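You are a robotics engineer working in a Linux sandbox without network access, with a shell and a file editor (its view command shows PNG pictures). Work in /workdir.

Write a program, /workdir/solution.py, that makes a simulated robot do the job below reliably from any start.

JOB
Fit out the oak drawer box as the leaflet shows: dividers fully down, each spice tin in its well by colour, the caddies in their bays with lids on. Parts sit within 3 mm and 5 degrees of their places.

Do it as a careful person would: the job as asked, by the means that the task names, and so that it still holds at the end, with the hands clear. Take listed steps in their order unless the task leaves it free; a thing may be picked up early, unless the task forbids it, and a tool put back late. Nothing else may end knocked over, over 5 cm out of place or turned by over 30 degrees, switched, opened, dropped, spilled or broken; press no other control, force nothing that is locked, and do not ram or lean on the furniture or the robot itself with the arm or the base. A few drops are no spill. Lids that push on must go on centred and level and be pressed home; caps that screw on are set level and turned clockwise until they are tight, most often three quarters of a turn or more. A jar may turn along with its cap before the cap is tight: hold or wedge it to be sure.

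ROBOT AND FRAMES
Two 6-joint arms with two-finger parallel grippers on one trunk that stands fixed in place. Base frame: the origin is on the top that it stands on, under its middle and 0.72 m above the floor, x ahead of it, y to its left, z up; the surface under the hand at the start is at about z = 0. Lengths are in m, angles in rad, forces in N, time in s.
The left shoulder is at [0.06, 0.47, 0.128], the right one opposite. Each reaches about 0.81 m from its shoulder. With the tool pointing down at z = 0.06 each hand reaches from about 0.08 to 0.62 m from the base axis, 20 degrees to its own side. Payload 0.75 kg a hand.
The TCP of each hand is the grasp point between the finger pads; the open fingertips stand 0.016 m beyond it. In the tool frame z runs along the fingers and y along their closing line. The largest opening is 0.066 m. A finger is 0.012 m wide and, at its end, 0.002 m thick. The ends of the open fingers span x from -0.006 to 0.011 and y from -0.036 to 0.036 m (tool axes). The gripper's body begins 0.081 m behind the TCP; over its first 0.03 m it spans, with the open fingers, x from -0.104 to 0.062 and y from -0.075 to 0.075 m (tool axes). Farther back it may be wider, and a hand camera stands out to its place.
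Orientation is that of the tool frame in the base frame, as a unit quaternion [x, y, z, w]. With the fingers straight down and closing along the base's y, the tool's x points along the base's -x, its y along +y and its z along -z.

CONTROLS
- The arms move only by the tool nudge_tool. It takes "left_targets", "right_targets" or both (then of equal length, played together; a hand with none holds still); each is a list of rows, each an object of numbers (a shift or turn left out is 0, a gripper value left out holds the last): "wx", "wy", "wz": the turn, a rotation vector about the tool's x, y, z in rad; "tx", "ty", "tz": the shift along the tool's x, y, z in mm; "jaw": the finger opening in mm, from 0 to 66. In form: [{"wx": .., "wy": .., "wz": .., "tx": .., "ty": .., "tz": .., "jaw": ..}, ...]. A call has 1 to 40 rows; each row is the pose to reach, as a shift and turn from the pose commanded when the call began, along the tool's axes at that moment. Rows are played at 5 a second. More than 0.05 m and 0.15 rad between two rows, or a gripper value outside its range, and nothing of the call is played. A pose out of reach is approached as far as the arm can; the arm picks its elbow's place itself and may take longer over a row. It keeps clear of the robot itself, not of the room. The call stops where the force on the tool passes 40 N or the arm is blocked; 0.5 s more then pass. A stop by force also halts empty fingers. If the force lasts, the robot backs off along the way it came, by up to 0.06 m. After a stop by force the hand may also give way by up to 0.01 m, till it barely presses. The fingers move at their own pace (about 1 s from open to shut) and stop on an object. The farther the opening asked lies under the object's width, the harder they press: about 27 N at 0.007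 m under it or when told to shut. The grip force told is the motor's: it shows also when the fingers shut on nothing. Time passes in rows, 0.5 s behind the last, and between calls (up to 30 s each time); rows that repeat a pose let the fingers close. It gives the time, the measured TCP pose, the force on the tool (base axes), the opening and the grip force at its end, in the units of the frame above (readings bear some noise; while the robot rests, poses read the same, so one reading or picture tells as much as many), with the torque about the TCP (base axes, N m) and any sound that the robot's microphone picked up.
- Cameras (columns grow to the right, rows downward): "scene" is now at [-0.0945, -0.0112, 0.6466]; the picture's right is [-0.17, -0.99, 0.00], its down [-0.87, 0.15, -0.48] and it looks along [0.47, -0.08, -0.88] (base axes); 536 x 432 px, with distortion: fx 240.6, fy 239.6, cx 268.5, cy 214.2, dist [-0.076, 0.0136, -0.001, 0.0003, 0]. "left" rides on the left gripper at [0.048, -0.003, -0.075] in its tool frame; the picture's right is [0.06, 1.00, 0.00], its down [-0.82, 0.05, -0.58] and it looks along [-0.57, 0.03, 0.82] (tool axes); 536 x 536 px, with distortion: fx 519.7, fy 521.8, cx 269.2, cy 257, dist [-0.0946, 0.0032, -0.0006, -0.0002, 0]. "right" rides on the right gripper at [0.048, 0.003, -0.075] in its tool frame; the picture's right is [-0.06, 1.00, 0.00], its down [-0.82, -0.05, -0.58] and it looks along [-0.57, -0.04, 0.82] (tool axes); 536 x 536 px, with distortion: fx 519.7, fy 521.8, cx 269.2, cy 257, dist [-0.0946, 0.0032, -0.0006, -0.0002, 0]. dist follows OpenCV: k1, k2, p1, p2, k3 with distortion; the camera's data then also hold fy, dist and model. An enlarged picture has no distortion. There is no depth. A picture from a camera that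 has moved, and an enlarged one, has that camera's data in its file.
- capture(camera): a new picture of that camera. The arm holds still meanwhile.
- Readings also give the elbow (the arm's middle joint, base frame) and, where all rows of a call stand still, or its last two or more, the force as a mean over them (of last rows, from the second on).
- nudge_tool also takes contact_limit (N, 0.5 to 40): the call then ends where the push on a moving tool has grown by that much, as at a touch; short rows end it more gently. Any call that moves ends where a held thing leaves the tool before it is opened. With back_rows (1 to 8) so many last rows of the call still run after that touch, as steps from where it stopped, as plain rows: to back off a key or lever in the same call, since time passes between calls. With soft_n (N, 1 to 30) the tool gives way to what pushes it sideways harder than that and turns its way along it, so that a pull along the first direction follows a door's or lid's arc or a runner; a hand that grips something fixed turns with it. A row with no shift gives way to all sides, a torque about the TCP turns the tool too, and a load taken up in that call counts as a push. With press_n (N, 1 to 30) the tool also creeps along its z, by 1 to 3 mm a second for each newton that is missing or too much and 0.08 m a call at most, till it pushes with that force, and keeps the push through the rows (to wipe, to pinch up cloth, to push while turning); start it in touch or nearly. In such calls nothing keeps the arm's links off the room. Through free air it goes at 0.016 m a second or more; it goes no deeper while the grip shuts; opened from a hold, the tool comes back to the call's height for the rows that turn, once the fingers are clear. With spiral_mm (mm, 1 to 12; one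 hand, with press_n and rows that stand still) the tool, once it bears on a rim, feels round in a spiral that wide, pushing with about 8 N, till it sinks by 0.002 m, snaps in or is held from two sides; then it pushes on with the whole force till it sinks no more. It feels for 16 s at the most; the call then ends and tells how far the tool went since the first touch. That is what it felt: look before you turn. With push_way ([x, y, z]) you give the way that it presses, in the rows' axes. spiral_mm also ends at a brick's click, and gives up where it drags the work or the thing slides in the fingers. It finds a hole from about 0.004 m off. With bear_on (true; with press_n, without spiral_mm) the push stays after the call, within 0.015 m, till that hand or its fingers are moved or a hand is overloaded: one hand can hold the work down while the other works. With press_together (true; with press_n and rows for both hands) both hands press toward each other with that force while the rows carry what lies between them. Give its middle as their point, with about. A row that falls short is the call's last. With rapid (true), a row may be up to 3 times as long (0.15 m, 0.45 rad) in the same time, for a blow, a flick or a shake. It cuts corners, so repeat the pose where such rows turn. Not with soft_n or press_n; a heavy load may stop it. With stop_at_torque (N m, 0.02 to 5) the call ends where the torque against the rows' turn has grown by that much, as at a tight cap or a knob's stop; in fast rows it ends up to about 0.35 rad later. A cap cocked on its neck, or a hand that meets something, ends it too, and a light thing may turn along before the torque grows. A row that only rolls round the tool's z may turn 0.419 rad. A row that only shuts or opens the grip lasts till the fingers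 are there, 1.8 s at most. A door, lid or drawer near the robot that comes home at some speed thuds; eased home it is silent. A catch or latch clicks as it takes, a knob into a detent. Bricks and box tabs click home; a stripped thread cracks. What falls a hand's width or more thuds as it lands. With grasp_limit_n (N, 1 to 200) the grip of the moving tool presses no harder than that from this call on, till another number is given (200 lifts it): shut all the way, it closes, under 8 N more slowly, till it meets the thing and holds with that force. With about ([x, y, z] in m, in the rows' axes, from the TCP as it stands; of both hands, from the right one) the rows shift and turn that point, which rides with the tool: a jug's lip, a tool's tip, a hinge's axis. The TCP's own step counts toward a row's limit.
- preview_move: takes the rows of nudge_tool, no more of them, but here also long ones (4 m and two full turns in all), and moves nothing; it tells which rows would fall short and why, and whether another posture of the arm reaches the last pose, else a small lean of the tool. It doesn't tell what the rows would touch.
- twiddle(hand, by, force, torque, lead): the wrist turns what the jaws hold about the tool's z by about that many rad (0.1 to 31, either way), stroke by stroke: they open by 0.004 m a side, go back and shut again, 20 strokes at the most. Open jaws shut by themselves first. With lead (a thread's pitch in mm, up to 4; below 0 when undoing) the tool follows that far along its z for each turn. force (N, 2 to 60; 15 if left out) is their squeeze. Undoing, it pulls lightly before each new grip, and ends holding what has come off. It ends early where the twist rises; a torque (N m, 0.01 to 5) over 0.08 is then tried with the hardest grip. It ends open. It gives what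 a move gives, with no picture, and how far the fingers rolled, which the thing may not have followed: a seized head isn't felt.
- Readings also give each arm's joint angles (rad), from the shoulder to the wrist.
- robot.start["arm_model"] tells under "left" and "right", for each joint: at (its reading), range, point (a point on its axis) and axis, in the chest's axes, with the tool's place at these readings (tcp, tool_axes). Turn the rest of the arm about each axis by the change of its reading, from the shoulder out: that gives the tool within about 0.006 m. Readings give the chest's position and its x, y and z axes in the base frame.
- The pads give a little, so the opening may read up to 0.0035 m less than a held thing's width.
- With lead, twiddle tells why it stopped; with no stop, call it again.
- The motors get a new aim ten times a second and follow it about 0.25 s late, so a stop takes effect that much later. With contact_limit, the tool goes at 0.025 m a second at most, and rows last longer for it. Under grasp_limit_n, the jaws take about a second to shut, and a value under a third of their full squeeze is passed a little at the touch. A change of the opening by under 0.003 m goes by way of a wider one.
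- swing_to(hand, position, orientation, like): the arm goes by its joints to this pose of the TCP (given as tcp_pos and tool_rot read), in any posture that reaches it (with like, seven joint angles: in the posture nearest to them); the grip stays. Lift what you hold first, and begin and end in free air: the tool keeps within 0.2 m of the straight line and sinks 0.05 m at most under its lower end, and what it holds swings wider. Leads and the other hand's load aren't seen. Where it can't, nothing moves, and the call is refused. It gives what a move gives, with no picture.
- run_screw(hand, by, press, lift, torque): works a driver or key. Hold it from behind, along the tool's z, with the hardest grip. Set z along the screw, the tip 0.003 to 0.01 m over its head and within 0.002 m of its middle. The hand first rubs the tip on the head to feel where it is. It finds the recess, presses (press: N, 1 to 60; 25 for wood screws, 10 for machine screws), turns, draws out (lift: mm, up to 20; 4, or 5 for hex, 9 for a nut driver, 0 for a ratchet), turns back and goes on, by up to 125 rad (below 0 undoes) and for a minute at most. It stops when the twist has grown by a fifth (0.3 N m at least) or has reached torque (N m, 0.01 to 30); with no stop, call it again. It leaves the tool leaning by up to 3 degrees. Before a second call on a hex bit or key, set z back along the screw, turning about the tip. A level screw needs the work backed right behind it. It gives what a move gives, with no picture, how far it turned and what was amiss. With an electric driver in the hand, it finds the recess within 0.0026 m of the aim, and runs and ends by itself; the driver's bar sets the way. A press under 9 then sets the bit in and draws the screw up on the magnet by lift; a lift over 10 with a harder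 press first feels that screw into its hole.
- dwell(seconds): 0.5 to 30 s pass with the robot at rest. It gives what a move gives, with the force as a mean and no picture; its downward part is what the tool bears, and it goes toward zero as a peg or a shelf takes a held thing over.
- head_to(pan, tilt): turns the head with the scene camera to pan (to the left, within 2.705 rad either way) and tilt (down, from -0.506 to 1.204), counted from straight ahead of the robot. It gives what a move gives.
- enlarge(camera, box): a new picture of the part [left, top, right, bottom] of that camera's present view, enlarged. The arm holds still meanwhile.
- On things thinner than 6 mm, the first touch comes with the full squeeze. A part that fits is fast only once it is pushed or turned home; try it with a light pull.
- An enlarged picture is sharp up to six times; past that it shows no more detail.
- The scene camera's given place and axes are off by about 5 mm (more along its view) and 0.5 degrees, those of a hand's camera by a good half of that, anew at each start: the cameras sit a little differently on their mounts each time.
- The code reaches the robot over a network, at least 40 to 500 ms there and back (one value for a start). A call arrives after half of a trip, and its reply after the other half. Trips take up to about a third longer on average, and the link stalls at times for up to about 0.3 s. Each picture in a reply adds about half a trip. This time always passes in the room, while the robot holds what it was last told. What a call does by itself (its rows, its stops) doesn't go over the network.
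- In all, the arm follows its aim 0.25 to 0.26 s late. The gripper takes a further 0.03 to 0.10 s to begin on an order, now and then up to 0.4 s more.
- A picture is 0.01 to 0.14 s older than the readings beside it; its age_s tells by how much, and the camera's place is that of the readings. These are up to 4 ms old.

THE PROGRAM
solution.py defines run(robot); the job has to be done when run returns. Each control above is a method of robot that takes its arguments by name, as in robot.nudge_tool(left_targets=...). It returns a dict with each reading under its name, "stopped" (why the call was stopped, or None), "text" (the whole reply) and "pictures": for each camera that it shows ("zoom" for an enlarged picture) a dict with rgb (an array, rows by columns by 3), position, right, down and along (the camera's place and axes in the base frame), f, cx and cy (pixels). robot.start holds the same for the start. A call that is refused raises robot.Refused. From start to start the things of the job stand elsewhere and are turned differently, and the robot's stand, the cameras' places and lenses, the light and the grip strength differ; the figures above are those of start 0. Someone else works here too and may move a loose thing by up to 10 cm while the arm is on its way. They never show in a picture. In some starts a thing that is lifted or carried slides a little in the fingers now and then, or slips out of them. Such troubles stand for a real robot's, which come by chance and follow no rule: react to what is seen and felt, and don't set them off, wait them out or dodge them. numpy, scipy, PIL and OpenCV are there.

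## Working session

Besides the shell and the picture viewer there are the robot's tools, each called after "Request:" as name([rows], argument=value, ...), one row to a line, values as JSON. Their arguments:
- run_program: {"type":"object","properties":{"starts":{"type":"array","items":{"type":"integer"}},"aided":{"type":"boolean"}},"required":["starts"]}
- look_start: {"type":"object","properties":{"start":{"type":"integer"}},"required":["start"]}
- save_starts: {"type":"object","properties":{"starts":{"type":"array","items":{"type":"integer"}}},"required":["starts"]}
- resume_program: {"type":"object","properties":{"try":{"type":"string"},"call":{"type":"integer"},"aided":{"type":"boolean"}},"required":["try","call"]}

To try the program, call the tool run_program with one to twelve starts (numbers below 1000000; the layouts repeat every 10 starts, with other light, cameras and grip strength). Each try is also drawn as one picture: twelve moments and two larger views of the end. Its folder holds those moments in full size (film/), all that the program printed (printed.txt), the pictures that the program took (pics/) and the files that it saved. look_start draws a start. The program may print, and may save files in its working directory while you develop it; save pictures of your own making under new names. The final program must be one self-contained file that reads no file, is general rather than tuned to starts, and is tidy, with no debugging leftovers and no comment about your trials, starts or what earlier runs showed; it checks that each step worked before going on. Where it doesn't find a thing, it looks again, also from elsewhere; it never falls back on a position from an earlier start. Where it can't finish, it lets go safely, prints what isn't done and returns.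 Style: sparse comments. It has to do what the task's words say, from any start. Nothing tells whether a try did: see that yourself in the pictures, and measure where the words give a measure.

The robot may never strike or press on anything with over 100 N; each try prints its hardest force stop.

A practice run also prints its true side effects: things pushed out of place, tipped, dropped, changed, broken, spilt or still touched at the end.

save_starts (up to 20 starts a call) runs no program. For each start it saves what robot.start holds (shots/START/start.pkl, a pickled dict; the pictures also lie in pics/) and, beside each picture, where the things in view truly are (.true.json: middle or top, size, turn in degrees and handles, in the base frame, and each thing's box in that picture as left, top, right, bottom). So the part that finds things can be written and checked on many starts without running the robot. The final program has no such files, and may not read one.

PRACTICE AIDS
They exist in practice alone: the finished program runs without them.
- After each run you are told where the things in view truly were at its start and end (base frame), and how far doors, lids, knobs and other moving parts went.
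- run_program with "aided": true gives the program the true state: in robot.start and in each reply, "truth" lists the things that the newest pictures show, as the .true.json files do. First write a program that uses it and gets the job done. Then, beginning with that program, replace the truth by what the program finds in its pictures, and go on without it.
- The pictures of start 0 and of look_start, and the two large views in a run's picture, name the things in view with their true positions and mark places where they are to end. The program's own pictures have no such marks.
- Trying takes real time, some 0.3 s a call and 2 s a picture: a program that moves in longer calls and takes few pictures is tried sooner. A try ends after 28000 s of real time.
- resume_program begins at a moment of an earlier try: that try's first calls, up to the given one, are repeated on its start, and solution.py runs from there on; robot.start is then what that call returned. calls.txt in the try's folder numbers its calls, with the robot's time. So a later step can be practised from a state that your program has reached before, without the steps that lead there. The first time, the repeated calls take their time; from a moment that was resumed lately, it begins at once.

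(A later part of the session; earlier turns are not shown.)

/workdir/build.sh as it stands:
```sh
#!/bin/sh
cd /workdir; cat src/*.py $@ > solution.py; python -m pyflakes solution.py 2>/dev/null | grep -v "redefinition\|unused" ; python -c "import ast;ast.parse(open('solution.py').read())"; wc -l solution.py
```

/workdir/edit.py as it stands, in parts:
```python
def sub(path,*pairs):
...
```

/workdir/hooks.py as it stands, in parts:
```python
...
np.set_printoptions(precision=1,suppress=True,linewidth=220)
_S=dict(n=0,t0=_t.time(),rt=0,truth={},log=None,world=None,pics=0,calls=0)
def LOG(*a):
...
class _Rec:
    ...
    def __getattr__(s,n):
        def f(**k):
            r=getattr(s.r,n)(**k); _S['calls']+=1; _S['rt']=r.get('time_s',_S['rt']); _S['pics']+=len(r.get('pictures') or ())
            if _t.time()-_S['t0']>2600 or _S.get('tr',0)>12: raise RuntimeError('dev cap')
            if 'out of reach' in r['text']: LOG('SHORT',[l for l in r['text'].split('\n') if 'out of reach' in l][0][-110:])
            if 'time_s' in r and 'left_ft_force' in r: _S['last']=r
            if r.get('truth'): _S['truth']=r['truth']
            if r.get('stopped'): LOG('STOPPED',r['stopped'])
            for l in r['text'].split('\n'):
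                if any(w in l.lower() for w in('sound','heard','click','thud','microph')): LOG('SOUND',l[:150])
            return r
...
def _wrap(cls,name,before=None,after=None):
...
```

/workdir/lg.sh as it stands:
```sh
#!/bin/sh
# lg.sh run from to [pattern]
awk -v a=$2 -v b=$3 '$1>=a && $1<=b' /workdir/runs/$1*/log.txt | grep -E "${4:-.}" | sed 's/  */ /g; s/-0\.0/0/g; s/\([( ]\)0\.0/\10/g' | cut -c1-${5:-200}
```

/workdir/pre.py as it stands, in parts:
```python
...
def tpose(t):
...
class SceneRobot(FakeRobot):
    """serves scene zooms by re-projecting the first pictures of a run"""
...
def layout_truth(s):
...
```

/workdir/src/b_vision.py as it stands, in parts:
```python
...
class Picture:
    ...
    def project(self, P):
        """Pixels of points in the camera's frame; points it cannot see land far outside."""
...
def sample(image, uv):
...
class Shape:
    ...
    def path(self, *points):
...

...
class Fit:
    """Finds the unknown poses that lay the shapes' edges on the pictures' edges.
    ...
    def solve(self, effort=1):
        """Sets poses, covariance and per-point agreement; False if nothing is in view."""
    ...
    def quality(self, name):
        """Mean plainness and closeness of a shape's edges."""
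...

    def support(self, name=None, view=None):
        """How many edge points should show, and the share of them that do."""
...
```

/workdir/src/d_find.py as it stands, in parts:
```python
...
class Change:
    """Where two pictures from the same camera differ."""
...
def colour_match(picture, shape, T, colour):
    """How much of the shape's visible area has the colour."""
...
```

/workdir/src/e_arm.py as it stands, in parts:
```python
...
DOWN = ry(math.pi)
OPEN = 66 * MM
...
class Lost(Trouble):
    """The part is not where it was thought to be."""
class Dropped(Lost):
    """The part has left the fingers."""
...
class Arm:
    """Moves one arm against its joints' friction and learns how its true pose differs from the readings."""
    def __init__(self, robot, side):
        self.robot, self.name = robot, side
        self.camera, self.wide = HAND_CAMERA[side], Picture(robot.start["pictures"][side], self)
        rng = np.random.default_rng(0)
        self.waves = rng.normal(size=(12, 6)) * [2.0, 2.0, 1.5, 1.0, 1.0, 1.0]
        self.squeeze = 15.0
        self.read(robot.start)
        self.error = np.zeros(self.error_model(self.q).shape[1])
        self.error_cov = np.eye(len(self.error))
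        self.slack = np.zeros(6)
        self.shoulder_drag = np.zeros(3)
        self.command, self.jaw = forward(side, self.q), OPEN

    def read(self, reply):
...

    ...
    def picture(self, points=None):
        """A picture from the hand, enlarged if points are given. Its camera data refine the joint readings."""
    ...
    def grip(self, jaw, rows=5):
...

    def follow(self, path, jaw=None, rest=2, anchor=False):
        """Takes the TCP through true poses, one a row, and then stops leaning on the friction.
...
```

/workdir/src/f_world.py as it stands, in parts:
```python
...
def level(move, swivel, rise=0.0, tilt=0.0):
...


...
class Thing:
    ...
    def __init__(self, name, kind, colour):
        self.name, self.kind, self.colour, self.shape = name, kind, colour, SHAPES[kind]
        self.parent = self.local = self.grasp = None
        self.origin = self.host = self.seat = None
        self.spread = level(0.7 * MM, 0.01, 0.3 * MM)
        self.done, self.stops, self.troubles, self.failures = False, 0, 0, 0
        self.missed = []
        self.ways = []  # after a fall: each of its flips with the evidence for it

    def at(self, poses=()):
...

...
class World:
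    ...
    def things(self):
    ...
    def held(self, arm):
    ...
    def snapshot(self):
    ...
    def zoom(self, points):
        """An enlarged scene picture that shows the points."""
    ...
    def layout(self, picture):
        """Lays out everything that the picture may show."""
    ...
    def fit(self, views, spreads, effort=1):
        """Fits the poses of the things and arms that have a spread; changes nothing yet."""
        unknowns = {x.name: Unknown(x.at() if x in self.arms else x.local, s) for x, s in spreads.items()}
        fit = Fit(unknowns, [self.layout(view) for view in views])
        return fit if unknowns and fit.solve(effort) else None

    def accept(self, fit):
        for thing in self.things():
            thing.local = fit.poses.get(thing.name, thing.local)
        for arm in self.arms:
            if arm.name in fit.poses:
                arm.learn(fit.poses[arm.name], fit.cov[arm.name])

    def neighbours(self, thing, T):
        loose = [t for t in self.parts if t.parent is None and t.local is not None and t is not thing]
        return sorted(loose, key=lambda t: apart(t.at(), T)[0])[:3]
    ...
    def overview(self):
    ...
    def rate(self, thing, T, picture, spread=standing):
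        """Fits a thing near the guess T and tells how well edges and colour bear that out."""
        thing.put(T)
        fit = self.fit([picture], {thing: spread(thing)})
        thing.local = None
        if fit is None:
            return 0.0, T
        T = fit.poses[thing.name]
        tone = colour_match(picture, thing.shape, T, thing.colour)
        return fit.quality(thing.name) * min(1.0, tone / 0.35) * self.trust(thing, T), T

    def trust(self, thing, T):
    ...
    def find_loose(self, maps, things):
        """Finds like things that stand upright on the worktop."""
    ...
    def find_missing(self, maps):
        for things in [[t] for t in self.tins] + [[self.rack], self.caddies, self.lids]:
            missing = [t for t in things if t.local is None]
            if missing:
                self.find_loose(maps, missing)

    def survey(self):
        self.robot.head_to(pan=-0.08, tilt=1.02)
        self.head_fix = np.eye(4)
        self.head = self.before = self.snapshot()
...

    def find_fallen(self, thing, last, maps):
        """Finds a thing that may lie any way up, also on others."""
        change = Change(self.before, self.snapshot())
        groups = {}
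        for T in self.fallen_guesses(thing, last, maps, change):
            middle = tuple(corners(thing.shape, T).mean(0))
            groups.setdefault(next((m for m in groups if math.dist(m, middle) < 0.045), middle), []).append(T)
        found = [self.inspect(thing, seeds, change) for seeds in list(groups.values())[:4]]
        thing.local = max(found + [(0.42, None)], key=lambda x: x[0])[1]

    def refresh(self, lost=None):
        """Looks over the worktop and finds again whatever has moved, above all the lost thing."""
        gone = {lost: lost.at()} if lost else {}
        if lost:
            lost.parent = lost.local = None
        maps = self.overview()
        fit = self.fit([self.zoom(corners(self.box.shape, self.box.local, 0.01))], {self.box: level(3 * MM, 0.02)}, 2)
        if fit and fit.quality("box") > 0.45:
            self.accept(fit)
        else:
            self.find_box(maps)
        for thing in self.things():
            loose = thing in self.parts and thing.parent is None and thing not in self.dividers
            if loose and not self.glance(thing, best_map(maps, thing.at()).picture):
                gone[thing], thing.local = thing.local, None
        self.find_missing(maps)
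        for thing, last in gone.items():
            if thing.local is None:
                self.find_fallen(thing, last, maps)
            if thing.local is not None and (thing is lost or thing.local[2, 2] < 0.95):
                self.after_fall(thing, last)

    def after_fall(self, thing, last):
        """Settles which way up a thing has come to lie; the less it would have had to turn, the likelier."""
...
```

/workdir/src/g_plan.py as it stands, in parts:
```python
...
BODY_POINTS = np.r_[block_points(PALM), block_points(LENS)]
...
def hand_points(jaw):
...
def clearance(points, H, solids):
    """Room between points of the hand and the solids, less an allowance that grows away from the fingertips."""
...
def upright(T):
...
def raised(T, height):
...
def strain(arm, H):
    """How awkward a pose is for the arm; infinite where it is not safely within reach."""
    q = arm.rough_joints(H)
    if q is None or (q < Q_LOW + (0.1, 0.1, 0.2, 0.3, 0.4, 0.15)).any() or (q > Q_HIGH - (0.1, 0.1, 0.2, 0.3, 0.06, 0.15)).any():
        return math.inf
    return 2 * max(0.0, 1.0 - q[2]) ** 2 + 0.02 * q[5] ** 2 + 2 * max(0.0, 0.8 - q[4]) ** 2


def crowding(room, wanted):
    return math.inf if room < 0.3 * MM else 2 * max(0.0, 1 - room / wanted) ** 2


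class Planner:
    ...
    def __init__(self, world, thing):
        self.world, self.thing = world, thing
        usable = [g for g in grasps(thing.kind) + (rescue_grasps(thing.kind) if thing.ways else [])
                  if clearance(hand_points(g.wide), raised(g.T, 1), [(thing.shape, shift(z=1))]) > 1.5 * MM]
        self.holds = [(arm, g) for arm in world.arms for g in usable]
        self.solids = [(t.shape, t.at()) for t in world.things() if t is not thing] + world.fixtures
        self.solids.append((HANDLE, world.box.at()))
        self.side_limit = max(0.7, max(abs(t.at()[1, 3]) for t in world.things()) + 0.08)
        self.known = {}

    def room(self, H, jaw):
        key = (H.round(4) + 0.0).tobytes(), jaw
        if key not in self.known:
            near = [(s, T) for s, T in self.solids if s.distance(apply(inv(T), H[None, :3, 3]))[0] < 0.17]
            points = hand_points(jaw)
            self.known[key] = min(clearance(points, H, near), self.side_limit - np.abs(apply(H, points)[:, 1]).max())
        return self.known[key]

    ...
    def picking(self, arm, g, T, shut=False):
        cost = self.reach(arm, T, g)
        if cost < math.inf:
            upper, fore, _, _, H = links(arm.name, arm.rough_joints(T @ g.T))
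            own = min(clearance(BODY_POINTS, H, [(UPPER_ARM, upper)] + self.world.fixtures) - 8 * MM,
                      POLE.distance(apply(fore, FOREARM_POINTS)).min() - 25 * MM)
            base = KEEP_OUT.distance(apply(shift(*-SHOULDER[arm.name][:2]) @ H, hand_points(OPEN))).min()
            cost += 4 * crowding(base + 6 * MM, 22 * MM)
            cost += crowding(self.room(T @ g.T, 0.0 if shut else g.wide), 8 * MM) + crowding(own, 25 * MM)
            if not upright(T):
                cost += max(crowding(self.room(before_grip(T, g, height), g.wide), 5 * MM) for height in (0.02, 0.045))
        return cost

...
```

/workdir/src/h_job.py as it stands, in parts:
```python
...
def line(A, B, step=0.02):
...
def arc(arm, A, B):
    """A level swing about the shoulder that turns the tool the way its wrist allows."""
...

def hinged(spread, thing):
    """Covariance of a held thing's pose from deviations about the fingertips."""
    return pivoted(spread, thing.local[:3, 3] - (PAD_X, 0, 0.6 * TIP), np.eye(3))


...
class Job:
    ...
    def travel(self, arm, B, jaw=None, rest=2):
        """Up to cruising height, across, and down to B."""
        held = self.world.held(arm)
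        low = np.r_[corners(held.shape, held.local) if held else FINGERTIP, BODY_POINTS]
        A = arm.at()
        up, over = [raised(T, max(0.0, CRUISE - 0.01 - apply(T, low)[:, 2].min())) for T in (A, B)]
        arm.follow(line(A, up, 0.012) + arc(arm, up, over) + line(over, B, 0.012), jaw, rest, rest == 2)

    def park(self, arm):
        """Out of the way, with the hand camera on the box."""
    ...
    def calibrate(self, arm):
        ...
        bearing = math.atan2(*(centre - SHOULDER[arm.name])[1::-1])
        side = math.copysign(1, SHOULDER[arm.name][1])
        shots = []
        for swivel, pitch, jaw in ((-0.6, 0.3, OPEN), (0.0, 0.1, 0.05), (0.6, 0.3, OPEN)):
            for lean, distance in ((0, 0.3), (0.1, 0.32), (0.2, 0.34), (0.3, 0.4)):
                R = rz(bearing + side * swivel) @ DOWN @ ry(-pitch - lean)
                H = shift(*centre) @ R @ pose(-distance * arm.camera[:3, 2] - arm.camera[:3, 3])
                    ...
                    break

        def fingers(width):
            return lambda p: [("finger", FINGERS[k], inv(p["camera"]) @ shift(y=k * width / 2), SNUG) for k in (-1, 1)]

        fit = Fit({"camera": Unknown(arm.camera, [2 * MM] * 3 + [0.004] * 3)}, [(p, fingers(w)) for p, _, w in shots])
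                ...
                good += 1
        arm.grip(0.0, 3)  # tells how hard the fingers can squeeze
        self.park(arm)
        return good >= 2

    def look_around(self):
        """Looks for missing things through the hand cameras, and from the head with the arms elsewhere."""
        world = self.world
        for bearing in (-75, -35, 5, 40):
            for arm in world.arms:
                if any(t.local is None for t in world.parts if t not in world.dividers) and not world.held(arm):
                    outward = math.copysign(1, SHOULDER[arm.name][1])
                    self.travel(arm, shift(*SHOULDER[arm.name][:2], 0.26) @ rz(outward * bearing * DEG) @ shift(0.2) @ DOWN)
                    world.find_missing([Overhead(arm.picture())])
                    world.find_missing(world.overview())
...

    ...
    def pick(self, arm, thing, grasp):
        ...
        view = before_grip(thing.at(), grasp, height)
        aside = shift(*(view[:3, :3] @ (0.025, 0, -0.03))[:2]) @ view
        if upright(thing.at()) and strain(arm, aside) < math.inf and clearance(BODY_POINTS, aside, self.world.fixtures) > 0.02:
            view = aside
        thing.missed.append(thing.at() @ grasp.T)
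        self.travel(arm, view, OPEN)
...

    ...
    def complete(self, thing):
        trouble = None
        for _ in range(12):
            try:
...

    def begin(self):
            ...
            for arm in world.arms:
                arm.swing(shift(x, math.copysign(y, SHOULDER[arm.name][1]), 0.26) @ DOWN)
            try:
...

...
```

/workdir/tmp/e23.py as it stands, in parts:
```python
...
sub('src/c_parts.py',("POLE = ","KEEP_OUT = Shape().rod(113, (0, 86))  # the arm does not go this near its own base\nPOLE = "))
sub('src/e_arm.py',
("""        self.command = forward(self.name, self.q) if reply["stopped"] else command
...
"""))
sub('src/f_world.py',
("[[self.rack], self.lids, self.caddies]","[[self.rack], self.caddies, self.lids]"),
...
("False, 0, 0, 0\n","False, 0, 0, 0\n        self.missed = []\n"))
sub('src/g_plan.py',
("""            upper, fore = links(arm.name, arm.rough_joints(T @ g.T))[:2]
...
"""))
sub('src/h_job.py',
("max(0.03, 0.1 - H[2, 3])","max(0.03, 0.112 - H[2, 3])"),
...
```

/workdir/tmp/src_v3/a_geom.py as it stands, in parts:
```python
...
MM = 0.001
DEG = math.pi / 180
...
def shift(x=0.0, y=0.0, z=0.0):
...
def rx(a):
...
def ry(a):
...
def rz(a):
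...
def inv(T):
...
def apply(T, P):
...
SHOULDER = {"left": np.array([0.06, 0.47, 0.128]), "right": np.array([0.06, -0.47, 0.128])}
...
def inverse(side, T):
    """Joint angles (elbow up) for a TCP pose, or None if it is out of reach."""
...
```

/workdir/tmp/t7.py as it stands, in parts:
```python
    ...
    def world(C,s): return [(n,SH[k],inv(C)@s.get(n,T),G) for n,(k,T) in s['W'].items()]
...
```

View /workdir/tmp/a.png

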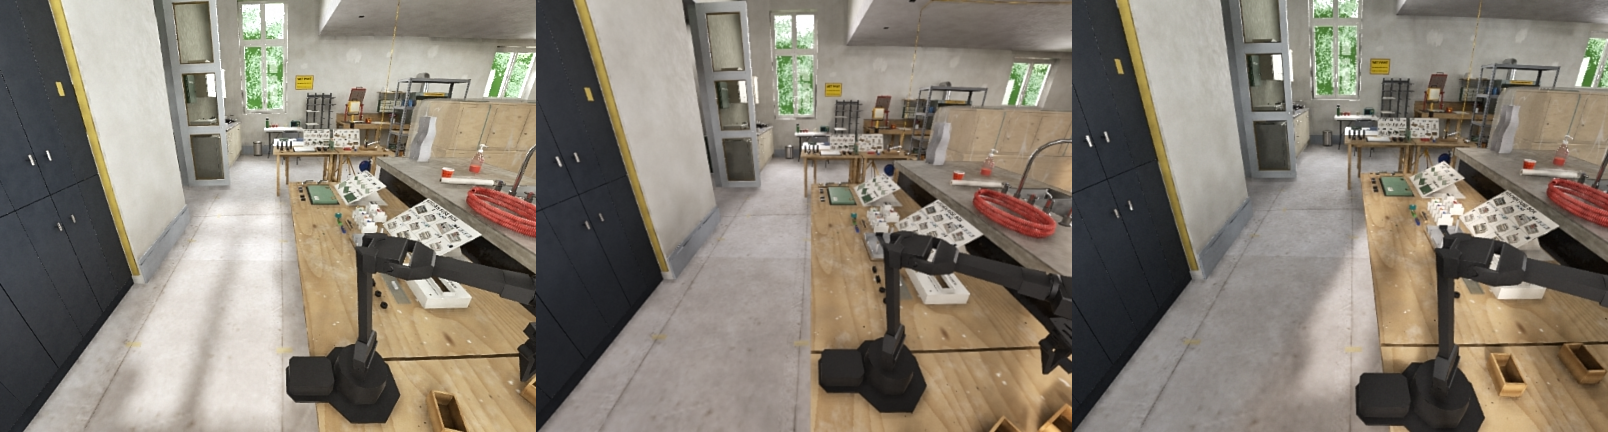

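```bash
cd /workdir && grep -E "SURVEY|REFRESH" runs/022_start74/log.txt | sed 's/.*red(/red(/' | cut -c1-260; ./lg.sh 022_start74 466 535 'fit|PLAN|TROUB|MEAS|SEARCH|grip' 210; python - <<'E'
import cv2,numpy as np,glob
r='/workdir/runs/022_start74/'
z=sorted(glob.glob(r+'pics/*zoom.png'))[2]
im=np.zeros((536,536,3),np.uint8); im[:432]=cv2.imread(z)
cv2.imwrite('/workdir/tmp/a.png',np.hstack([cv2.imread(r+'f016.jpg'),cv2.imread(r+'f014.jpg'),im])[:432])
E
```

```text
red(390 -420 0) cad(407 317 -0) cad(562 287 -0) cad(204 378 0) lid(445 338 -0) lid(433 -626 -0) lid(173 -619 0) fix (-5.8 -4.0 -3.5)(-0.4 0.5 -0.0)  UNEXPLAINED caddy lid(448 -486 13)(0 26)89
 167 REFRESH None missing []  UNEXPLAINED caddy lid(448 -486 13)(0 26)89
 179 REFRESH None missing []  UNEXPLAINED caddy lid(448 -486 13)(0 26)89
 240 REFRESH None missing []  UNEXPLAINED caddy lid(448 -486 13)(0 26)89
 252 REFRESH None missing []  UNEXPLAINED caddy lid(448 -486 13)(0 26)89
 475 REFRESH None missing []  UNEXPLAINED caddy lid(448 -486 13)(0 26)141
 495 REFRESH None missing [] 
 466 fit 101 red t(-0.4 -1.0 -0.6)(-0.2 0 0)[40:88 43:72 42:40 q47] box(-0.2 0)(0)[176:95 319:98 275:38 q46] left(0 0.2 0.1)(0 0 0) right(0.8 0.4 0.8)(0.1 -0.2 -0.2) 1.3s
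 466 fit 102 red t(-0.3 -2.2 -0.4)(-1.4 0 0)[39:92 45:80 42:33 q48] box(-0.2 0)(0)[176:95 316:99 275:39 q47] left(0.1 0.2 0.1)(0 0 0) right(0.8 0.4 0.8)(0.1 -0.2 -0.2) 1.6s
 466 PLAN caddy 1 L(-26,0,43|10) cost 1.9 1.0s real 1149 robot 966
 470 fit 103 caddy(-0.8 1.1 0.1)(0 0 0.2)[289:99 q66] left(2.0 -2.3 -1.9)(0 -0.4 0.1) lid 1(0.3 0.3 0)(0 0 -0.1)[70:49 q9] caddy(-0.2 -0.3 0.1)(0 0 -0.1)[79:90 q60] caddy(0 0 0)(0 0 0)[0:0 q0] 0.2s
 470 TROUBLE caddy 1 Trouble('something near it has moved') ['(380 305 112)', '(243 -470 270)']
 475 fit 104 box(-0.4 0.1)(0.1)[486:98 q68] 0.3s
 475 PLAN caddy 1 L(26,0,43|-10) cost 2.0 1.2s real 1172 robot 984
 479 fit 105 caddy(-0.8 1.0 0.1)(0 0 0.1)[199:95 q61] left(2.5 -2.1 -1.4)(-0.2 0 0.1) lid 1(-0.1 0.3 0)(0 0 0.2)[110:22 q5] caddy(0.1 -0.3 0)(0 0 0.1)[163:89 q57] caddy(0 0 0)(0 0 0)[0:0 q0] 0.2s
 483 l grip 0 -> 4.2 20N
 488 fit 106 left(0.1 0.3 -1.3)(-0.3 0.1 0) right(-0.4 -0.2 0.2)(0 0.1 0.3) caddy(-0.5 1.4 -2.4)(-1.5 0.5 -0.1)[89:88 153:97 119:42 q55] box(0 0.1)(0.1)[30:93 289:97 281:37 q45] 1.1s
 488 MEAS off(3.8 -2.5 70.3)(0.4 -1.4 0.3) est-true(-0.8 0.3 1.3)
 488 TROUBLE caddy 1 Trouble('it has shifted in the fingers') ['(242 -89 137)', '(241 -470 271)']
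 494 fit 107 box(0 -0.1)(0)[492:98 q68] 0.2s
 495 fit 108 lid 1(1.3 -0.4 -0.2)(0 0 0.9)[114:95 q67] 0s
 495 PLAN caddy 1 L(25,1,40|-11) STOP(100 -80 0) cost 2.8 3.6s real 1230 robot 1023
 501 fit 109 left(0 0 0)(0 0 0.1) right(0.7 -0.1 0.1)(0 0.1 0.1) caddy(0.6 -0.2 1.2)(0.1 0 0.2)[81:91 125:98 0:0 q66] box(-0.1 0)(-0.1)[32:78 38:100 396:43 q31] 0.4s
 501 fit 110 left(0.2 -0.6 0.2)(0 0.1 0.1) right(0.6 0.1 0.2)(0 0.2 0) caddy(1.4 -0.1 2.0)(0 0.1 0.2)[76:96 127:98 0:0 q67] box(-0.4 -11.7)(-0.2)[32:78 40:92 390:52 q37] 1.0s
 501 SEARCH caddy 1 63 q0.50
 501 fit 111 caddy(0 0 0)(0 0 0)[82:91 123:98 q65] 0s
 501 fit 112 left(0.2 -0.5 0.1)(0 0.1 0.1) right(0.5 -0.2 0)(0 0.2 0.1) caddy(0.7 0.1 0.8)(-0.1 0.1 0)[77:96 127:98 0:0 q67] box(0 -0.2)(-0.2)[32:78 40:100 395:40 q30] 0.8s
 501 MEAS off(-115.4 3.5 13.0)(0.1 0.1 1.6) est-true(0.8 -0.5 1.0)
 504 l grip 10.0 -> 10.3 0N
 507 l grip 66.0 -> 66.1 0N
 507 PLAN caddy 1 R(0,0,43|-0) cost 0.6 2.5s real 1288 robot 1069
 511 fit 113 caddy(-2.4 0 -0.4)(0 0 0.1)[255:98 q68] right(-1.6 -1.5 -0.9)(-0.5 0.4 -0.1) caddy(0 0 0)(0 0 0)[0:0 q0] lid 1(0 0 0)(0 0 0)[0:0 q0] lid 3(0 0 0)(0 0 0)[0:0 q0] 0.2s
 514 r grip 44.0 -> 55.1 20N
 519 fit 114 right(0.7 0.4 -0.9)(0.2 -0.2 0.2) left(0.2 -0.2 -0.1)(0.1 0 -0.1) caddy(-0.9 0 -0.4)(0.1 0 0)[223:93 115:95 131:88 q59] box(0 0)(0)[19:47 207:99 361:97 q69] 1.6s
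 519 MEAS off(0 -1.3 70.5)(0.3 -0.2 0.2) est-true(0 1.2 0.5)
 529 fit 115 right(-0.3 -0.2 -0.1)(0 0.4 -0.2) left(-0.5 -0.2 0.2)(0 0 0) caddy(0 0.1 -0.2)(-0.1 -0.1 -0.1)[226:99 88:97 57:96 q70] box(0.3 0.1)(-0.1)[230:82 164:98 325:96 q65] 1.5s
 529 MEAS off(-0.4 -0.7 0.5)(0.2 0.5 0) est-true(-1.1 0.9 0.5)
 531 r grip 61.0 -> 61.2 0N
 533 r grip 66.0 -> 66.1 0NTraceback (most recent call last):
  File "<stdin>", line 4, in <module>
ValueError: could not broadcast input array from shape (434,536,3) into shape (432,536,3)
```

View /workdir/tmp/a.png

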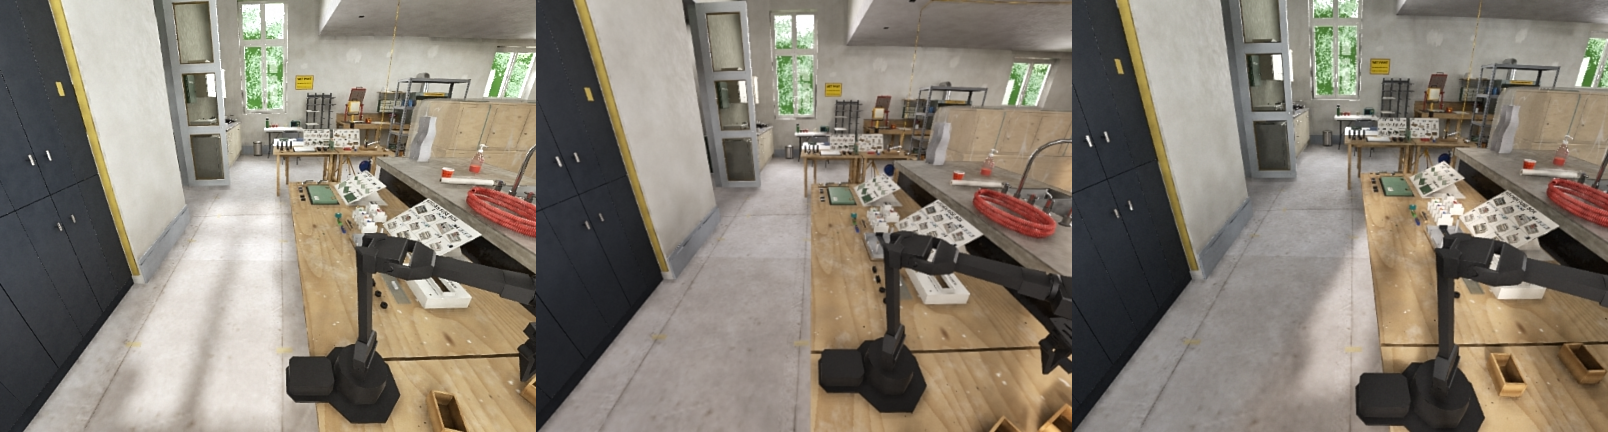

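```bash
cd /workdir && export OMP_NUM_THREADS=1 && cat > tmp/t32.py <<'E'
exec(open('/workdir/pre.py').read())
w=World(SceneRobot('022_start74')); old=w.rate
for a in w.arms: a.q=inverse(a.name,shift(.2,math.copysign(.517,SHOULDER[a.name][1]),.26)@DOWN)
def rate(thing,T,p):
    r=old(thing,T,p)
    if thing.kind=='lid' and p.focal[0]<800: print((r[1][:2,3]*1e3).round(),'%.2f'%r[0],'tone %.2f'%colour_match(p,thing.shape,r[1],thing.colour),end=' | ')
    return r
w.rate=rate; w.survey(); maps=w.overview(); p=maps[2].picture
t=[t for t in layout_truth(74) if 'lid' in t['name']]
print()
for x in t:
    T=shift(-.004,-.004)@tpose(x); l=w.lids[0]; r=old(l,T,p); uv=p.project(apply(inv(p.cam)@r[1],[(x,y,.0104) for x in(-.018,.018) for y in(-.03,0,.03)])); c=sample(p.log,uv).mean(0)-p.tint
    print(r[0],colour_match(p,l.shape,r[1],'brown'),c[0]-c[1],c[2]-c[1],c.mean())
cv2.imwrite('tmp/a.png',np.hstack([m.picture.rgb for m in maps])[...,::-1])
E
python tmp/t32.py
```

```text
[ 432. -626.] 0.54 tone 0.68 | [ 173. -619.] 0.75 tone 0.66 | [ 611. -346.] 0.38 tone 0.29 | [446. 337.] 0.04 tone 0.25 | [ 596. -553.] 0.37 tone 0.29 | [ 444. -504.] 0.31 tone 0.50 | [609. 304.] 0.00 tone 0.17 | [401. 248.] 0.15 tone 0.21 | [ 409. -624.] 0.33 tone 0.59 | [ 170. -599.] 0.29 tone 0.51 | [ 428. -507.] 0.25 tone 0.48 | [430. 347.] 0.17 tone 0.23 | [ 415. -641.] 0.33 tone 0.53 | [ 450. -626.] 0.29 tone 0.53 | [ 432. -489.] 0.38 tone 0.46 | [ 149. -592.] 0.37 tone 0.33 | [ 615. -560.] 0.25 tone 0.28 | [ 154. -609.] 0.21 tone 0.41 | 
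0.5215551664232044 0.4725296102581607 0.20088267 0.0035271645 -0.70880634
0.5205162593851694 0.6755944337682487 0.117488384 0.012508631 -0.89287543
```

View /workdir/tmp/a.png

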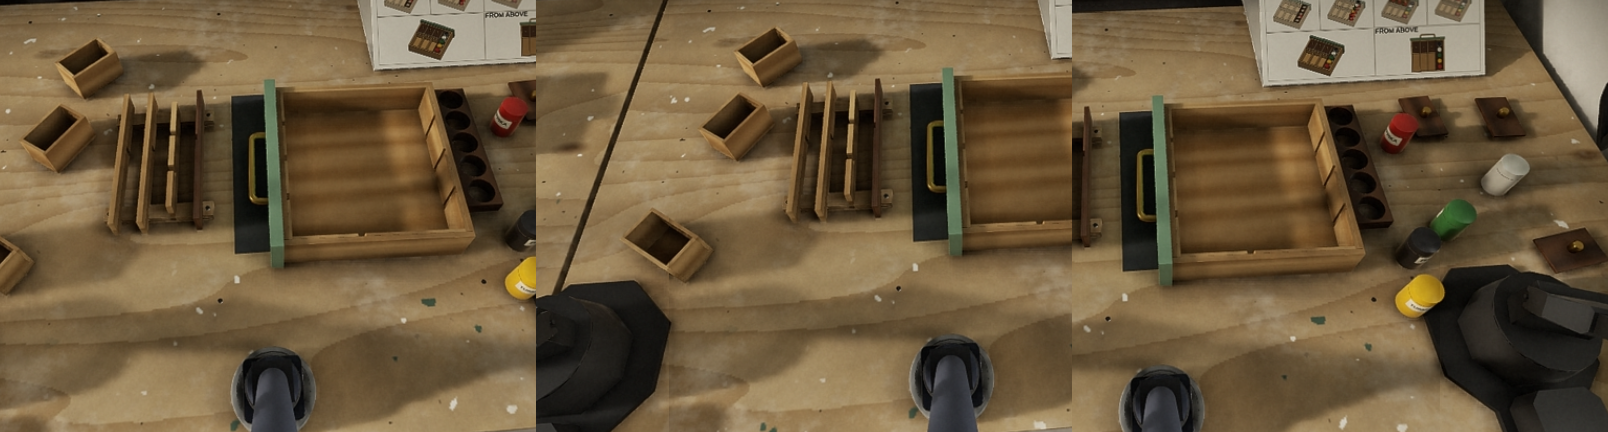

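```bash
cd /workdir && rm -rf tmp/src_v4 && cp -r src tmp/src_v4 && cat > tmp/e1.py <<'E'
import sys; sys.path.insert(0,'/workdir')
from edit import *
sub('src/e_arm.py',
("""        self.squeeze = 15.0
""","""        self.squeeze = 15.0
        self.side_limit = 0.65  # how far to its side the room is known to be free
"""))
sub('src/f_world.py',
("""        fit = Fit(unknowns, [self.layout(view) for view in views])
        return fit if unknowns and fit.solve(effort) else None
""","""        fit = Fit(unknowns, [self.layout(view) for view in views])
        if not (unknowns and fit.solve(effort)):
            return None
        for i, view in enumerate(views if len(views) > 1 else ()):
            arm, (count, share) = view.carrier, fit.support("box", i)
            if arm in spreads and not self.held(arm) and count > 100 and share < 0.75:
                alone = self.fit([view], {arm: spreads[arm] + level(3 * MM, 0.012, 3 * MM, 0.012)}, 6)
                if alone and alone.support("box")[1] > share + 0.12:
                    unknowns[arm.name].T = alone.poses[arm.name]
                    fit.solve(effort)
        return fit
"""),
("""        return fit.quality(thing.name) * min(1.0, tone / 0.35) * self.trust(thing, T), T
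""","""        in_view = min(1.0, fit.support(thing.name)[0] / (0.025 * picture.focal[0]))
        return fit.quality(thing.name) * in_view * min(1.0, tone / 0.35) * self.trust(thing, T), T
"""),
("""            if missing:
                self.find_loose(maps, missing)
""","""            if missing:
                self.find_loose(maps, missing)
        for arm in self.arms:
            outermost = max(t.at()[1, 3] * arm.outward for t in self.things())
            arm.side_limit = max(arm.side_limit, outermost + 0.08)
"""),
("""        self.ways = []  #""","""        self.last_seen = None  # while it is lost: its last pose and a scene picture from before
        self.ways = []  #"""),
("""    def find_fallen(self, thing, last, maps):
        \"\"\"Finds a thing that may lie any way up, also on others.\"\"\"
        change = Change(self.before, self.snapshot())
""","""    def find_fallen(self, thing, maps):
        \"\"\"Finds a thing that may lie any way up, also on others.\"\"\"
        last, before = thing.last_seen
        change = Change(before, self.snapshot())
"""),
("""        gone = {lost: lost.at()} if lost else {}
        if lost:
            lost.parent = lost.local = None
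        maps""","""        if lost:
            self.forget(lost)
        maps"""),
("""                gone[thing], thing.local = thing.local, None
        self.find_missing(maps)
        for thing, last in gone.items():
            if thing.local is None:
                self.find_fallen(thing, last, maps)
            if thing.local is not None and (thing is lost or thing.local[2, 2] < 0.95):
                self.after_fall(thing, last)
""","""                self.forget(thing)
        self.find_missing(maps)
        for thing in (t for t in self.parts if t.last_seen):
            if thing.local is None:
                self.find_fallen(thing, maps)
            if thing.local is not None:
                if thing is lost or thing.local[2, 2] < 0.95:
                    self.after_fall(thing, thing.last_seen[0])
                thing.last_seen = None

    def forget(self, thing):
        thing.last_seen = thing.at(), self.before
        thing.parent = thing.local = None
"""))
sub('src/e_arm.py',("""        self.robot, self.name = robot, side
""","""        self.robot, self.name, self.outward = robot, side, np.sign(SHOULDER[side][1])
"""))
sub('src/g_plan.py',
("""    return 2 * max(0.0, 1.0 - q[2]) ** 2 + 0.02 * q[5] ** 2 + 2 * max(0.0, 0.8 - q[4]) ** 2
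""","""    leaning_back = 0.025 * math.cos(q[1]) - 0.32 * math.sin(q[1])
    elbow = abs(SHOULDER[arm.name][1] - leaning_back * math.sin(q[0])) + 0.04 * abs(math.cos(q[0]))
    cramped = max(0.0, elbow + 0.08 - arm.side_limit) / 0.01
    return 2 * max(0.0, 1.0 - q[2]) ** 2 + 0.02 * q[5] ** 2 + 2 * max(0.0, 0.8 - q[4]) ** 2 + cramped ** 2
"""),
("""        self.side_limit = max(0.7, max(abs(t.at()[1, 3]) for t in world.things()) + 0.08)
""",""),
("""            points = hand_points(jaw)
            self.known[key] = min(clearance(points, H, near), self.side_limit - np.abs(apply(H, points)[:, 1]).max())
""","""            self.known[key] = clearance(hand_points(jaw), H, near)
"""),
("""            cost += 4 * crowding(base + 6 * MM, 22 * MM)
""","""            cost += 4 * crowding(base + 6 * MM, 22 * MM) + (jutting(arm, T @ g.T) / 0.015) ** 2
"""),
("""def crowding(room, wanted):""","""def jutting(arm, H):
    \"\"\"How far the hand is too close to the side of the room.\"\"\"
    return max(0.0, (apply(H, BODY_POINTS)[:, 1] * arm.outward).max() + 0.015 - arm.side_limit)


def crowding(room, wanted):"""))
sub('src/h_job.py',
("""        arm.follow(line(A, up, 0.012) + arc(arm, up, over) + line(over, B, 0.012), jaw, rest, rest == 2)
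""","""        across = [inboard(arm, H, max(jutting(arm, A), jutting(arm, B))) for H in arc(arm, up, over)]
        arm.follow(line(A, up, 0.012) + across + line(over, B, 0.012), jaw, rest, rest == 2)
"""),
("""def hinged(spread, thing):""","""def inboard(arm, H, allowed=0.0):
    return shift(y=-arm.outward * max(0.0, jutting(arm, H) - allowed)) @ H


def hinged(spread, thing):"""),
("""        side = math.copysign(1, SHOULDER[arm.name][1])
        shots""","""        shots"""),
("rz(bearing + side * swivel)","rz(bearing + arm.outward * swivel)"),
("""                    break

        def fingers(width):""","""                    break
        arm.grip(0.0, 3)  # tells how hard the fingers can squeeze
        self.park(arm)
        shots.append((arm.picture(), arm.q, arm.width))

        def fingers(width):"""),
("""        arm.grip(0.0, 3)  # tells how hard the fingers can squeeze
        self.park(arm)
        return good >= 2""","""        return good >= 2"""),
("""        for bearing in (-75, -35, 5, 40):""","""        for bearing, radius in ((-75, 0.28), (-35, 0.26), (5, 0.2), (35, 0.2)):"""),
("""                    outward = math.copysign(1, SHOULDER[arm.name][1])
                    self.travel(arm, shift(*SHOULDER[arm.name][:2], 0.26) @ rz(outward * bearing * DEG) @ shift(0.2) @ DOWN)
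""","""                    H = shift(*SHOULDER[arm.name][:2], 0.26) @ rz(arm.outward * bearing * DEG) @ shift(radius) @ DOWN
                    self.travel(arm, inboard(arm, H))
"""),
("""        aside = shift(*(view[:3, :3] @ (0.025, 0, -0.03))[:2]) @ view
        if upright(thing.at()) and strain(arm, aside) < math.inf and clearance(BODY_POINTS, aside, self.world.fixtures) > 0.02:
            view = aside
""","""        aside = inboard(arm, shift(*(view[:3, :3] @ (0.025, 0, -0.03))[:2]) @ view)
        easy = strain(arm, aside) < strain(arm, view) + 0.5 and clearance(BODY_POINTS, aside, self.world.fixtures) > 0.02
        view = aside if easy and upright(thing.at()) else view
"""),
("""        trouble = None
        for _ in range(12):""","""        trouble = Lost("it has not been seen") if thing.local is None else None
        for _ in range(12):"""),
("shift(x, math.copysign(y, SHOULDER[arm.name][1]), 0.26)","shift(x, y * arm.outward, 0.26)"))
E
python tmp/e1.py && ./build.sh hooks.py && cat tmp/t16.py && cat tmp/t31.py && grep -h "grip 0.0 ->" runs/022*/log.txt | awk '$1<60' | head -12
```

```text
2340 solution.py
exec(open('/workdir/pre.py').read())
import os
def gs(hold):
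    a,g=hold; tip=apply(g.T,[PAD_X,0,TIP])*1e3; return f"{a.name[0].upper()}({tip[0]:.0f},{tip[1]:.0f},{tip[2]:.0f}|{math.degrees(math.asin(g.T[2,0])):.0f})"
def setup(s):
    L=pickle.load(open(f'runs/007_start{s}/log.pkl','rb')); j=Job(FakeRobot()); w=j.world; w.head=Picture(L['scene'])
    for t in L['truth']:
        k=kind_of(t['name']); c=[x for x in [w.box]+w.parts if x.local is None and x.kind==k and (k!='tin' or x.colour in t['name'])]
        if c: c[0].put(tpose(t))
    for a in w.arms: a.squeeze=float(os.environ.get('SQ',30))
    w.stand.put(w.dividers[0].at()@shift(-.06,0,-.006)); return j,w
for s in map(int,sys.argv[1:]):
    j,w=setup(s); o=[]; t0=time.time()
    for t in w.parts:
        if t.local is None: continue
        goals=j.open_goals(t); t1=time.time()
        if not goals: continue
        try:
            P=Planner(w,t).plan(goals)
            if P.stop is not None:
                o.append(f"{gs(P.first)}STOP{(P.stop[:3,3]*100).round().astype(int)}{P.cost:.1f}"); t.put(P.stop); t.stops=1; P=Planner(w,t).plan(goals)
            c,a,T,b,goal,_=P
            if t.kind not in('tin','lid','rack','caddy') or c>3.5: o.append(f"{t.name[:3]}:{gs(a)}"+('' if T is None else f">{gs(b)}@{yaw_of(T)/DEG:.0f}")+f"{c:.1f}"+(f"[{time.time()-t1:.0f}s]" if time.time()-t1>4 else ''))
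        except Trouble: o.append(t.name[:3]+':NONE'); goal=goals[0]
        t.host,t.seat=goal; t.put(t.place(),w.box); t.done=True
    print(s,round(time.time()-t0),' '.join(o).replace('-0,','0,').replace('-0)','0)').replace('(0,0,','(').replace(',15|','|'))
exec(open('/workdir/pre.py').read())
import os
def gs(hold):
    a,g=hold; tip=apply(g.T,[PAD_X,0,TIP])*1e3; return f"{a.name[0].upper()}({tip[0]:.0f},{tip[1]:.0f},{tip[2]:.0f}|{math.degrees(math.asin(g.T[2,0])):.0f})"
def setup(s):
    L=pickle.load(open(f'runs/007_start{s}/log.pkl','rb')); j=Job(FakeRobot()); w=j.world; w.head=Picture(L['scene'])
    for t in L['truth']:
        k=kind_of(t['name']); c=[x for x in [w.box]+w.parts if x.local is None and x.kind==k and (k!='tin' or x.colour in t['name'])]
        if c: c[0].put(tpose(t))
    for a in w.arms: a.squeeze=float(os.environ.get('SQ',30))
    w.stand.put(w.dividers[0].at()@shift(-.06,0,-.006)); return j,w
rng=np.random.default_rng(int(sys.argv[1]))
def dry(j,arm,B):
    rows=[]; arm.play=lambda P,J:rows.extend(P); arm.swing=lambda T:None
    A=arm.at(); j.travel(arm,B); arm.q=arm.joints(B); Q=np.array([inverse(arm.name,T) for T in [A]+rows])
    st=np.array([apart(a,b) for a,b in zip(rows,rows[1:])]).max(0)
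    return '' if st[0]<.05 and st[1]<.15 and np.abs(np.diff(Q,axis=0)).max()<.3 else f'!{st[1]:.2f},{np.abs(np.diff(Q,axis=0)).max():.2f}'
for s in range(20+int(sys.argv[1]),30,2):
  o=[]
  for kind in os.environ.get('K','caddy caddy tin div').split():
    j,w=setup(s); t={'caddy':w.caddies[rng.integers(3)],'tin':w.tins[rng.integers(5)],'div':w.dividers[rng.integers(4)]}[kind]
    for x in w.parts[:w.parts.index(t)]:
        if x.local is not None: x.host,x.seat=j.open_goals(x)[0]; x.put(x.place(),w.box); x.done=True
    for a in w.arms: a.q=a.joints(shift(.24,SHOULDER[a.name][1],.27)@DOWN); a.command=a.at()
    t.origin=t.at(); t.ways=[[F,0] for F in flips(t.kind)]; mode=rng.choice(['side']*4+['end','down']) if kind=='caddy' else 'side'
    while True:
        R={'side':ry(rng.choice([-1,1])*math.pi/2),'end':rx(math.pi/2),'down':ry(math.pi)}[mode]
        T=shift(*t.origin[:2,3]+rng.normal(size=2)*(.04 if kind!='div' else .12))@rz(rng.uniform(0,6.3))@resting(t.shape,R)
        if w.overlap(t,T)==0 and T[0,3]>0.03: break
    t.put(T); line_=f"{t.name[:3]}-{mode}{np.rint(T[:2,3]*100).astype(int)}:"; t0=time.time()
    for _ in range(4):
        try:
            P=Planner(w,t).plan(j.open_goals(t)); arm,g=P.first
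            if t.parent is not arm:
                line_+=dry(j,arm,before_grip(t.at(),g,.075)); arm.q=arm.joints(t.at()@g.T); t.origin=t.at(); t.parent,t.local,t.grasp=arm,inv(g.T),g
            line_+=f" {arm.name[0]}{g.width*1e3:.0f}"
            if P.meeting is not None:
                line_+=dry(j,arm,P.meeting@g.T); arm,g=P.last; line_+='>'+gs(P.last)+dry(j,arm,homeward(arm,P.meeting@g.T@shift(z=-.05),.12)); arm.q=arm.joints(P.meeting@g.T); t.parent,t.local,t.grasp=arm,inv(g.T),g
            line_+=f"/{P.cost:.0f}"
            if P.stop is not None: line_+=dry(j,arm,P.stop@g.T)+('U' if upright(P.stop) else 'S'); t.put(P.stop); t.stops+=1
            if P.goal is not None: line_+=dry(j,arm,raised(P.goal[0].at()@P.goal[1]@g.T,.07))+' OK'; break
        except Trouble as e: line_+=' FAIL '+str(e)[:12]; break
    o.append(line_+f' {time.time()-t0:.0f}s')
  print(s,' | '.join(o),flush=True)
  30     l grip 0.0 -> 0.0  24N
  42     r grip 0.0 -> 0.0  26N
  52     l grip 0.0 -> 7.0  33N
  30     l grip 0.0 -> 0.0  15N
  42     r grip 0.0 -> 0.0  15N
  51     l grip 0.0 -> 7.0  20N
  30     l grip 0.0 -> 0.0  17N
  43     r grip 0.0 -> 0.0  17N
  52     l grip 0.0 -> 7.0  22N
  30     l grip 0.0 -> 0.0  15N
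  42     r grip 0.0 -> 0.0  16N
  51     l grip 0.0 -> 7.1  22N
```

```bash
cd /workdir && export OMP_NUM_THREADS=1 && for f in tmp/t16.py tmp/t31.py; do sed -i "s/^    for a in w.arms: a.squeeze=float(os.environ.get('SQ',30))/    for a in w.arms: a.squeeze=float(os.environ.get('SQ',30)); a.side_limit=max(.65,max(t.at()[1,3]*a.outward for t in w.things())+.08)/" $f; done; (python tmp/t16.py 20 21 22 23 24 > tmp/o1.txt 2>&1 & python tmp/t16.py 25 26 27 28 29 > tmp/o2.txt 2>&1; wait); cat tmp/o1.txt tmp/o2.txt
```

```text
20 33 dar:L(0,-64|10)>R(0,46|20)@-1604.9 twi:L(0,-12|-20)2.0 cro:L(0,-12|-20)2.8 cro:L(0,-28|30)>R(0,46|10)@1604.1 L(43|-10)STOP[12 -6  0]2.7 L(43|-10)STOP[12  0  0]3.4
21 26 dar:L(0,-28|10)>R(0,46|30)@-1604.9 twi:L(0,-12|-10)1.6 cro:L(0,-12|0)1.6 cro:L(0,-28|30)>R(0,46|10)@1604.1 L(43|0)STOP[ 8 10  0]3.3
22 20 dar:L(15|-30)4.4 twi:L(15|0)0.5 cro:L(15|0)1.0 cro:L(15|0)1.0
23 20 dar:L(0,-64|10)>R(0,46|20)@-1604.9 twi:L(0,-12|0)0.7 cro:L(0,46|0)1.3 cro:L(15|-10)1.4 cad:L(0,42,43|-20)3.7
24 31 dar:L(0,46|10)>R(0,-28|30)@04.8 twi:L(0,-56|0)>R(0,56|20)@1804.6 cro:L(0,46|-20)2.2 cro:L(0,46|30)2.1 yel:R(38|20)5.9 L(-26,0,43|10)STOP[12  6  0]2.9
25 37 dar:L(0,-46|-20)2.0 twi:L(0,56|10)>R(0,-56|10)@-204.7 cro:L(0,-28|-10)1.1 cro:L(0,-12|-20)0.8 bla:R(38|20)4.0 L(43|-20)STOP[  8 -10   0]3.0 L(43|0)STOP[14 10  0]3.1 L(43|20)STOP[  8 -10   0]3.5
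26 26 dar:R(0,-12|-30)3.8 twi:L(0,-12|-10)1.3 cro:L(0,-28|-10)2.0 cro:L(0,-46|30)>R(0,46|10)@1604.1 L(43|0)STOP[ 8 10  0]3.3
27 24 dar:L(0,-28|10)>R(0,46|30)@-1604.8 twi:L(0,-12|-20)1.6 cro:L(15|-10)1.7 cro:L(0,-46|30)3.1 cad:L(0,-42,43|-20)3.5 L(43|0)STOP[10  8  0]2.7
28 40 dar:L(0,-12|-20)1.3 twi:L(0,56|10)>R(0,-56|10)@-204.7 cro:L(0,-46|-20)2.1 cro:L(0,-46|30)2.5 L(43|30)STOP[12  0  0]3.2 L(43|-20)STOP[12 -6  0]3.2 L(43|0)STOP[12  0  0]3.0
29 27 dar:L(0,-64|0)>R(0,64|10)@-1604.9 twi:L(0,-12|0)0.6 cro:L(15|0)1.0 cro:L(15|0)0.9 R(0,-20,43|-30)STOP[  6 -12   0]3.6
```

```bash
cd /workdir && for f in runs/*/log.txt; do grep -H -A12 "TROUBLE.*Dropped" $f | grep -E "TROUBLE" | sed 's/log.txt//; s/Dropped(.stopped in//; s/: the held thing left the tool.)//' | cut -c6-140; done; ./lg.sh 022_start55 376 440 'PLAN|TROUB|REFRESH|grip|MEAS|SOUND'; ./lg.sh 022_start71 265 290 'PLAN|TROUB|REFRESH|grip|MEAS|SOUND'
```

```text
009_start0/: 338 TROUBLE red tin  row 8 (right hand): the held thing left the tool; the commanded pose is now the measured one') ['(240
009_start5/: 227 TROUBLE rack  row 10 (right hand): the held thing left the tool; the commanded pose is now the measured one') ['(240 4
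019_start48/: 191 TROUBLE rack  row 11 (right hand) ['(241 471 270)', '(355 -341 115)']
019_start48/: 462 TROUBLE caddy 3  row 9 (left hand) ['(85 297 142)', '(240 -470 269)']
020_start52/: 409 TROUBLE caddy 3  row 10 (left hand) ['(401 415 149)', '(241 -469 272)']
020_start55/: 415 TROUBLE caddy 2  row 10 (left hand) ['(503 307 153)', '(241 -471 270)']
020_start56/: 317 TROUBLE yellow tin  row 9 (right hand) ['(240 470 270)', '(204 -519 139)']
020_start57/: 126 TROUBLE cross divider 1  row 10 (left hand) ['(349 170 119)', '(239 -471 271)']
020_start59/:  47 TROUBLE dark divider  row 40 (left hand) ['(138 215 127)', '(240 -470 270)']
022_start55/: 384 TROUBLE caddy 1  row 11 (left hand) ['(234 331 152)', '(240 -469 269)']
022_start71/: 273 TROUBLE white tin  row 27 (right hand) ['(240 472 270)', '(334 -347 147)']
022_start78/: 472 TROUBLE caddy 3  row 9 (left hand) ['(88 294 147)', '(239 -470 270)']
 376 PLAN caddy 1 L(0,0,43|-0) STOP(140 100 0) cost 3.0 5.5s real 679 robot 672
 383 l grip 44.0 -> 55.0 33N
 384 TROUBLE caddy 1 Dropped('stopped in row 11 (left hand): the held thing left the tool') ['(234 331 152)', '(240 -469 269)']
 386 l grip 66.0 -> 65.5 0N
 413 REFRESH (201.4 287.8 28.0)(62.0 -73.7 62.0) missing [] 
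 413 PLAN caddy 1 L(13,0,27|0) STOP(207 140 28) cost 12.8 14.9s real 786 robot 700
 423 l grip 43.0 -> 52.3 32N
 428 MEAS 
 431 l grip 60.0 -> 60.1 0N
 433 l grip 66.0 -> 65.9 0N
 433 PLAN caddy 1 L(-10,42,42|35) STOP(120 140 0) cost 5.8 3.9s real 846 robot 784
 265 PLAN white tin R(0,0,38|20) cost 1.4 3.2s real 473 robot 532
 272 r grip 28.0 -> 38.5 22N
 273 SOUND heard: thud
 273 TROUBLE white tin Dropped('stopped in row 27 (right hand): the held thing left the tool') ['(240 472 270)', '(334 -347 147)']
 275 r grip 66.0 -> 65.9 0N
 282 REFRESH (334.7 -403.5 0)(0 0 0) missing [] 
 282 PLAN white tin R(0,0,38|20) cost 1.4 3.2s real 511 robot 563
 290 r grip 28.0 -> 38.5 22N
```

```bash
cd /workdir && cat > inject.py <<'E'


# ======================= development: open the fingers on the way to practise recovery
_I={}
_S['cap']=(3300,30)
def _choose(job):
    w=job.world; rng=_I['rng']=np.random.default_rng(int(w.head.rgb.sum())%100000); _I['w']=w
    _I['todo']=CHOOSE(w,rng); LOG('INJECT plan',[t.name for t in _I['todo']])
_wrap(Job,'fit_out',_choose)
_play=Arm.play
def _inj(arm,poses,jaws):
    t=_I.get('w') and _I['w'].held(arm)
    if not t or t not in _I['todo'] or len(poses)<16: return _play(arm,poses,jaws)
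    _I['todo'].remove(t); rng=_I['rng']
    k=int(rng.integers(8,12)) if rng.random()<EARLY else int(rng.integers(12,len(poses)-2))
    tilt={'tin':.5,'caddy':.55,'lid':.4,'rack':.0}.get(t.kind,.25)*rng.choice([-1,1])*rng.uniform(.6,1.1)
    A=poses[k]; B=raised(A,.012)@(rx(tilt) if t in _I['w'].dividers or rng.random()<.6 else ry(tilt))
    if strain(arm,B)==math.inf: B=A
    P=poses[:k+1]+line(A,B)+[B]*2; _play(arm,P,jaws[:1]*len(P)); _play(arm,[B]*2,[min(OPEN,t.grasp.width+.03)]*2)
    raise Dropped('let go for practice')
Arm.play=_inj
EARLY=.6
def CHOOSE(w,rng): return [w.tins[i] for i in rng.permutation(5)[:2]]+[w.caddies[rng.integers(3)],w.lids[rng.integers(3)]]+[w.rack]*int(rng.random()<.3)
E
sed -i "s/>2600 or _S.get('tr',0)>12/>_S['cap'][0] or _S.get('tr',0)>_S['cap'][1]/; s/^_S=dict(n=0,/_S=dict(cap=(2800,14),n=0,/" hooks.py && ./build.sh hooks.py inject.py
```

```text
2363 solution.py
```

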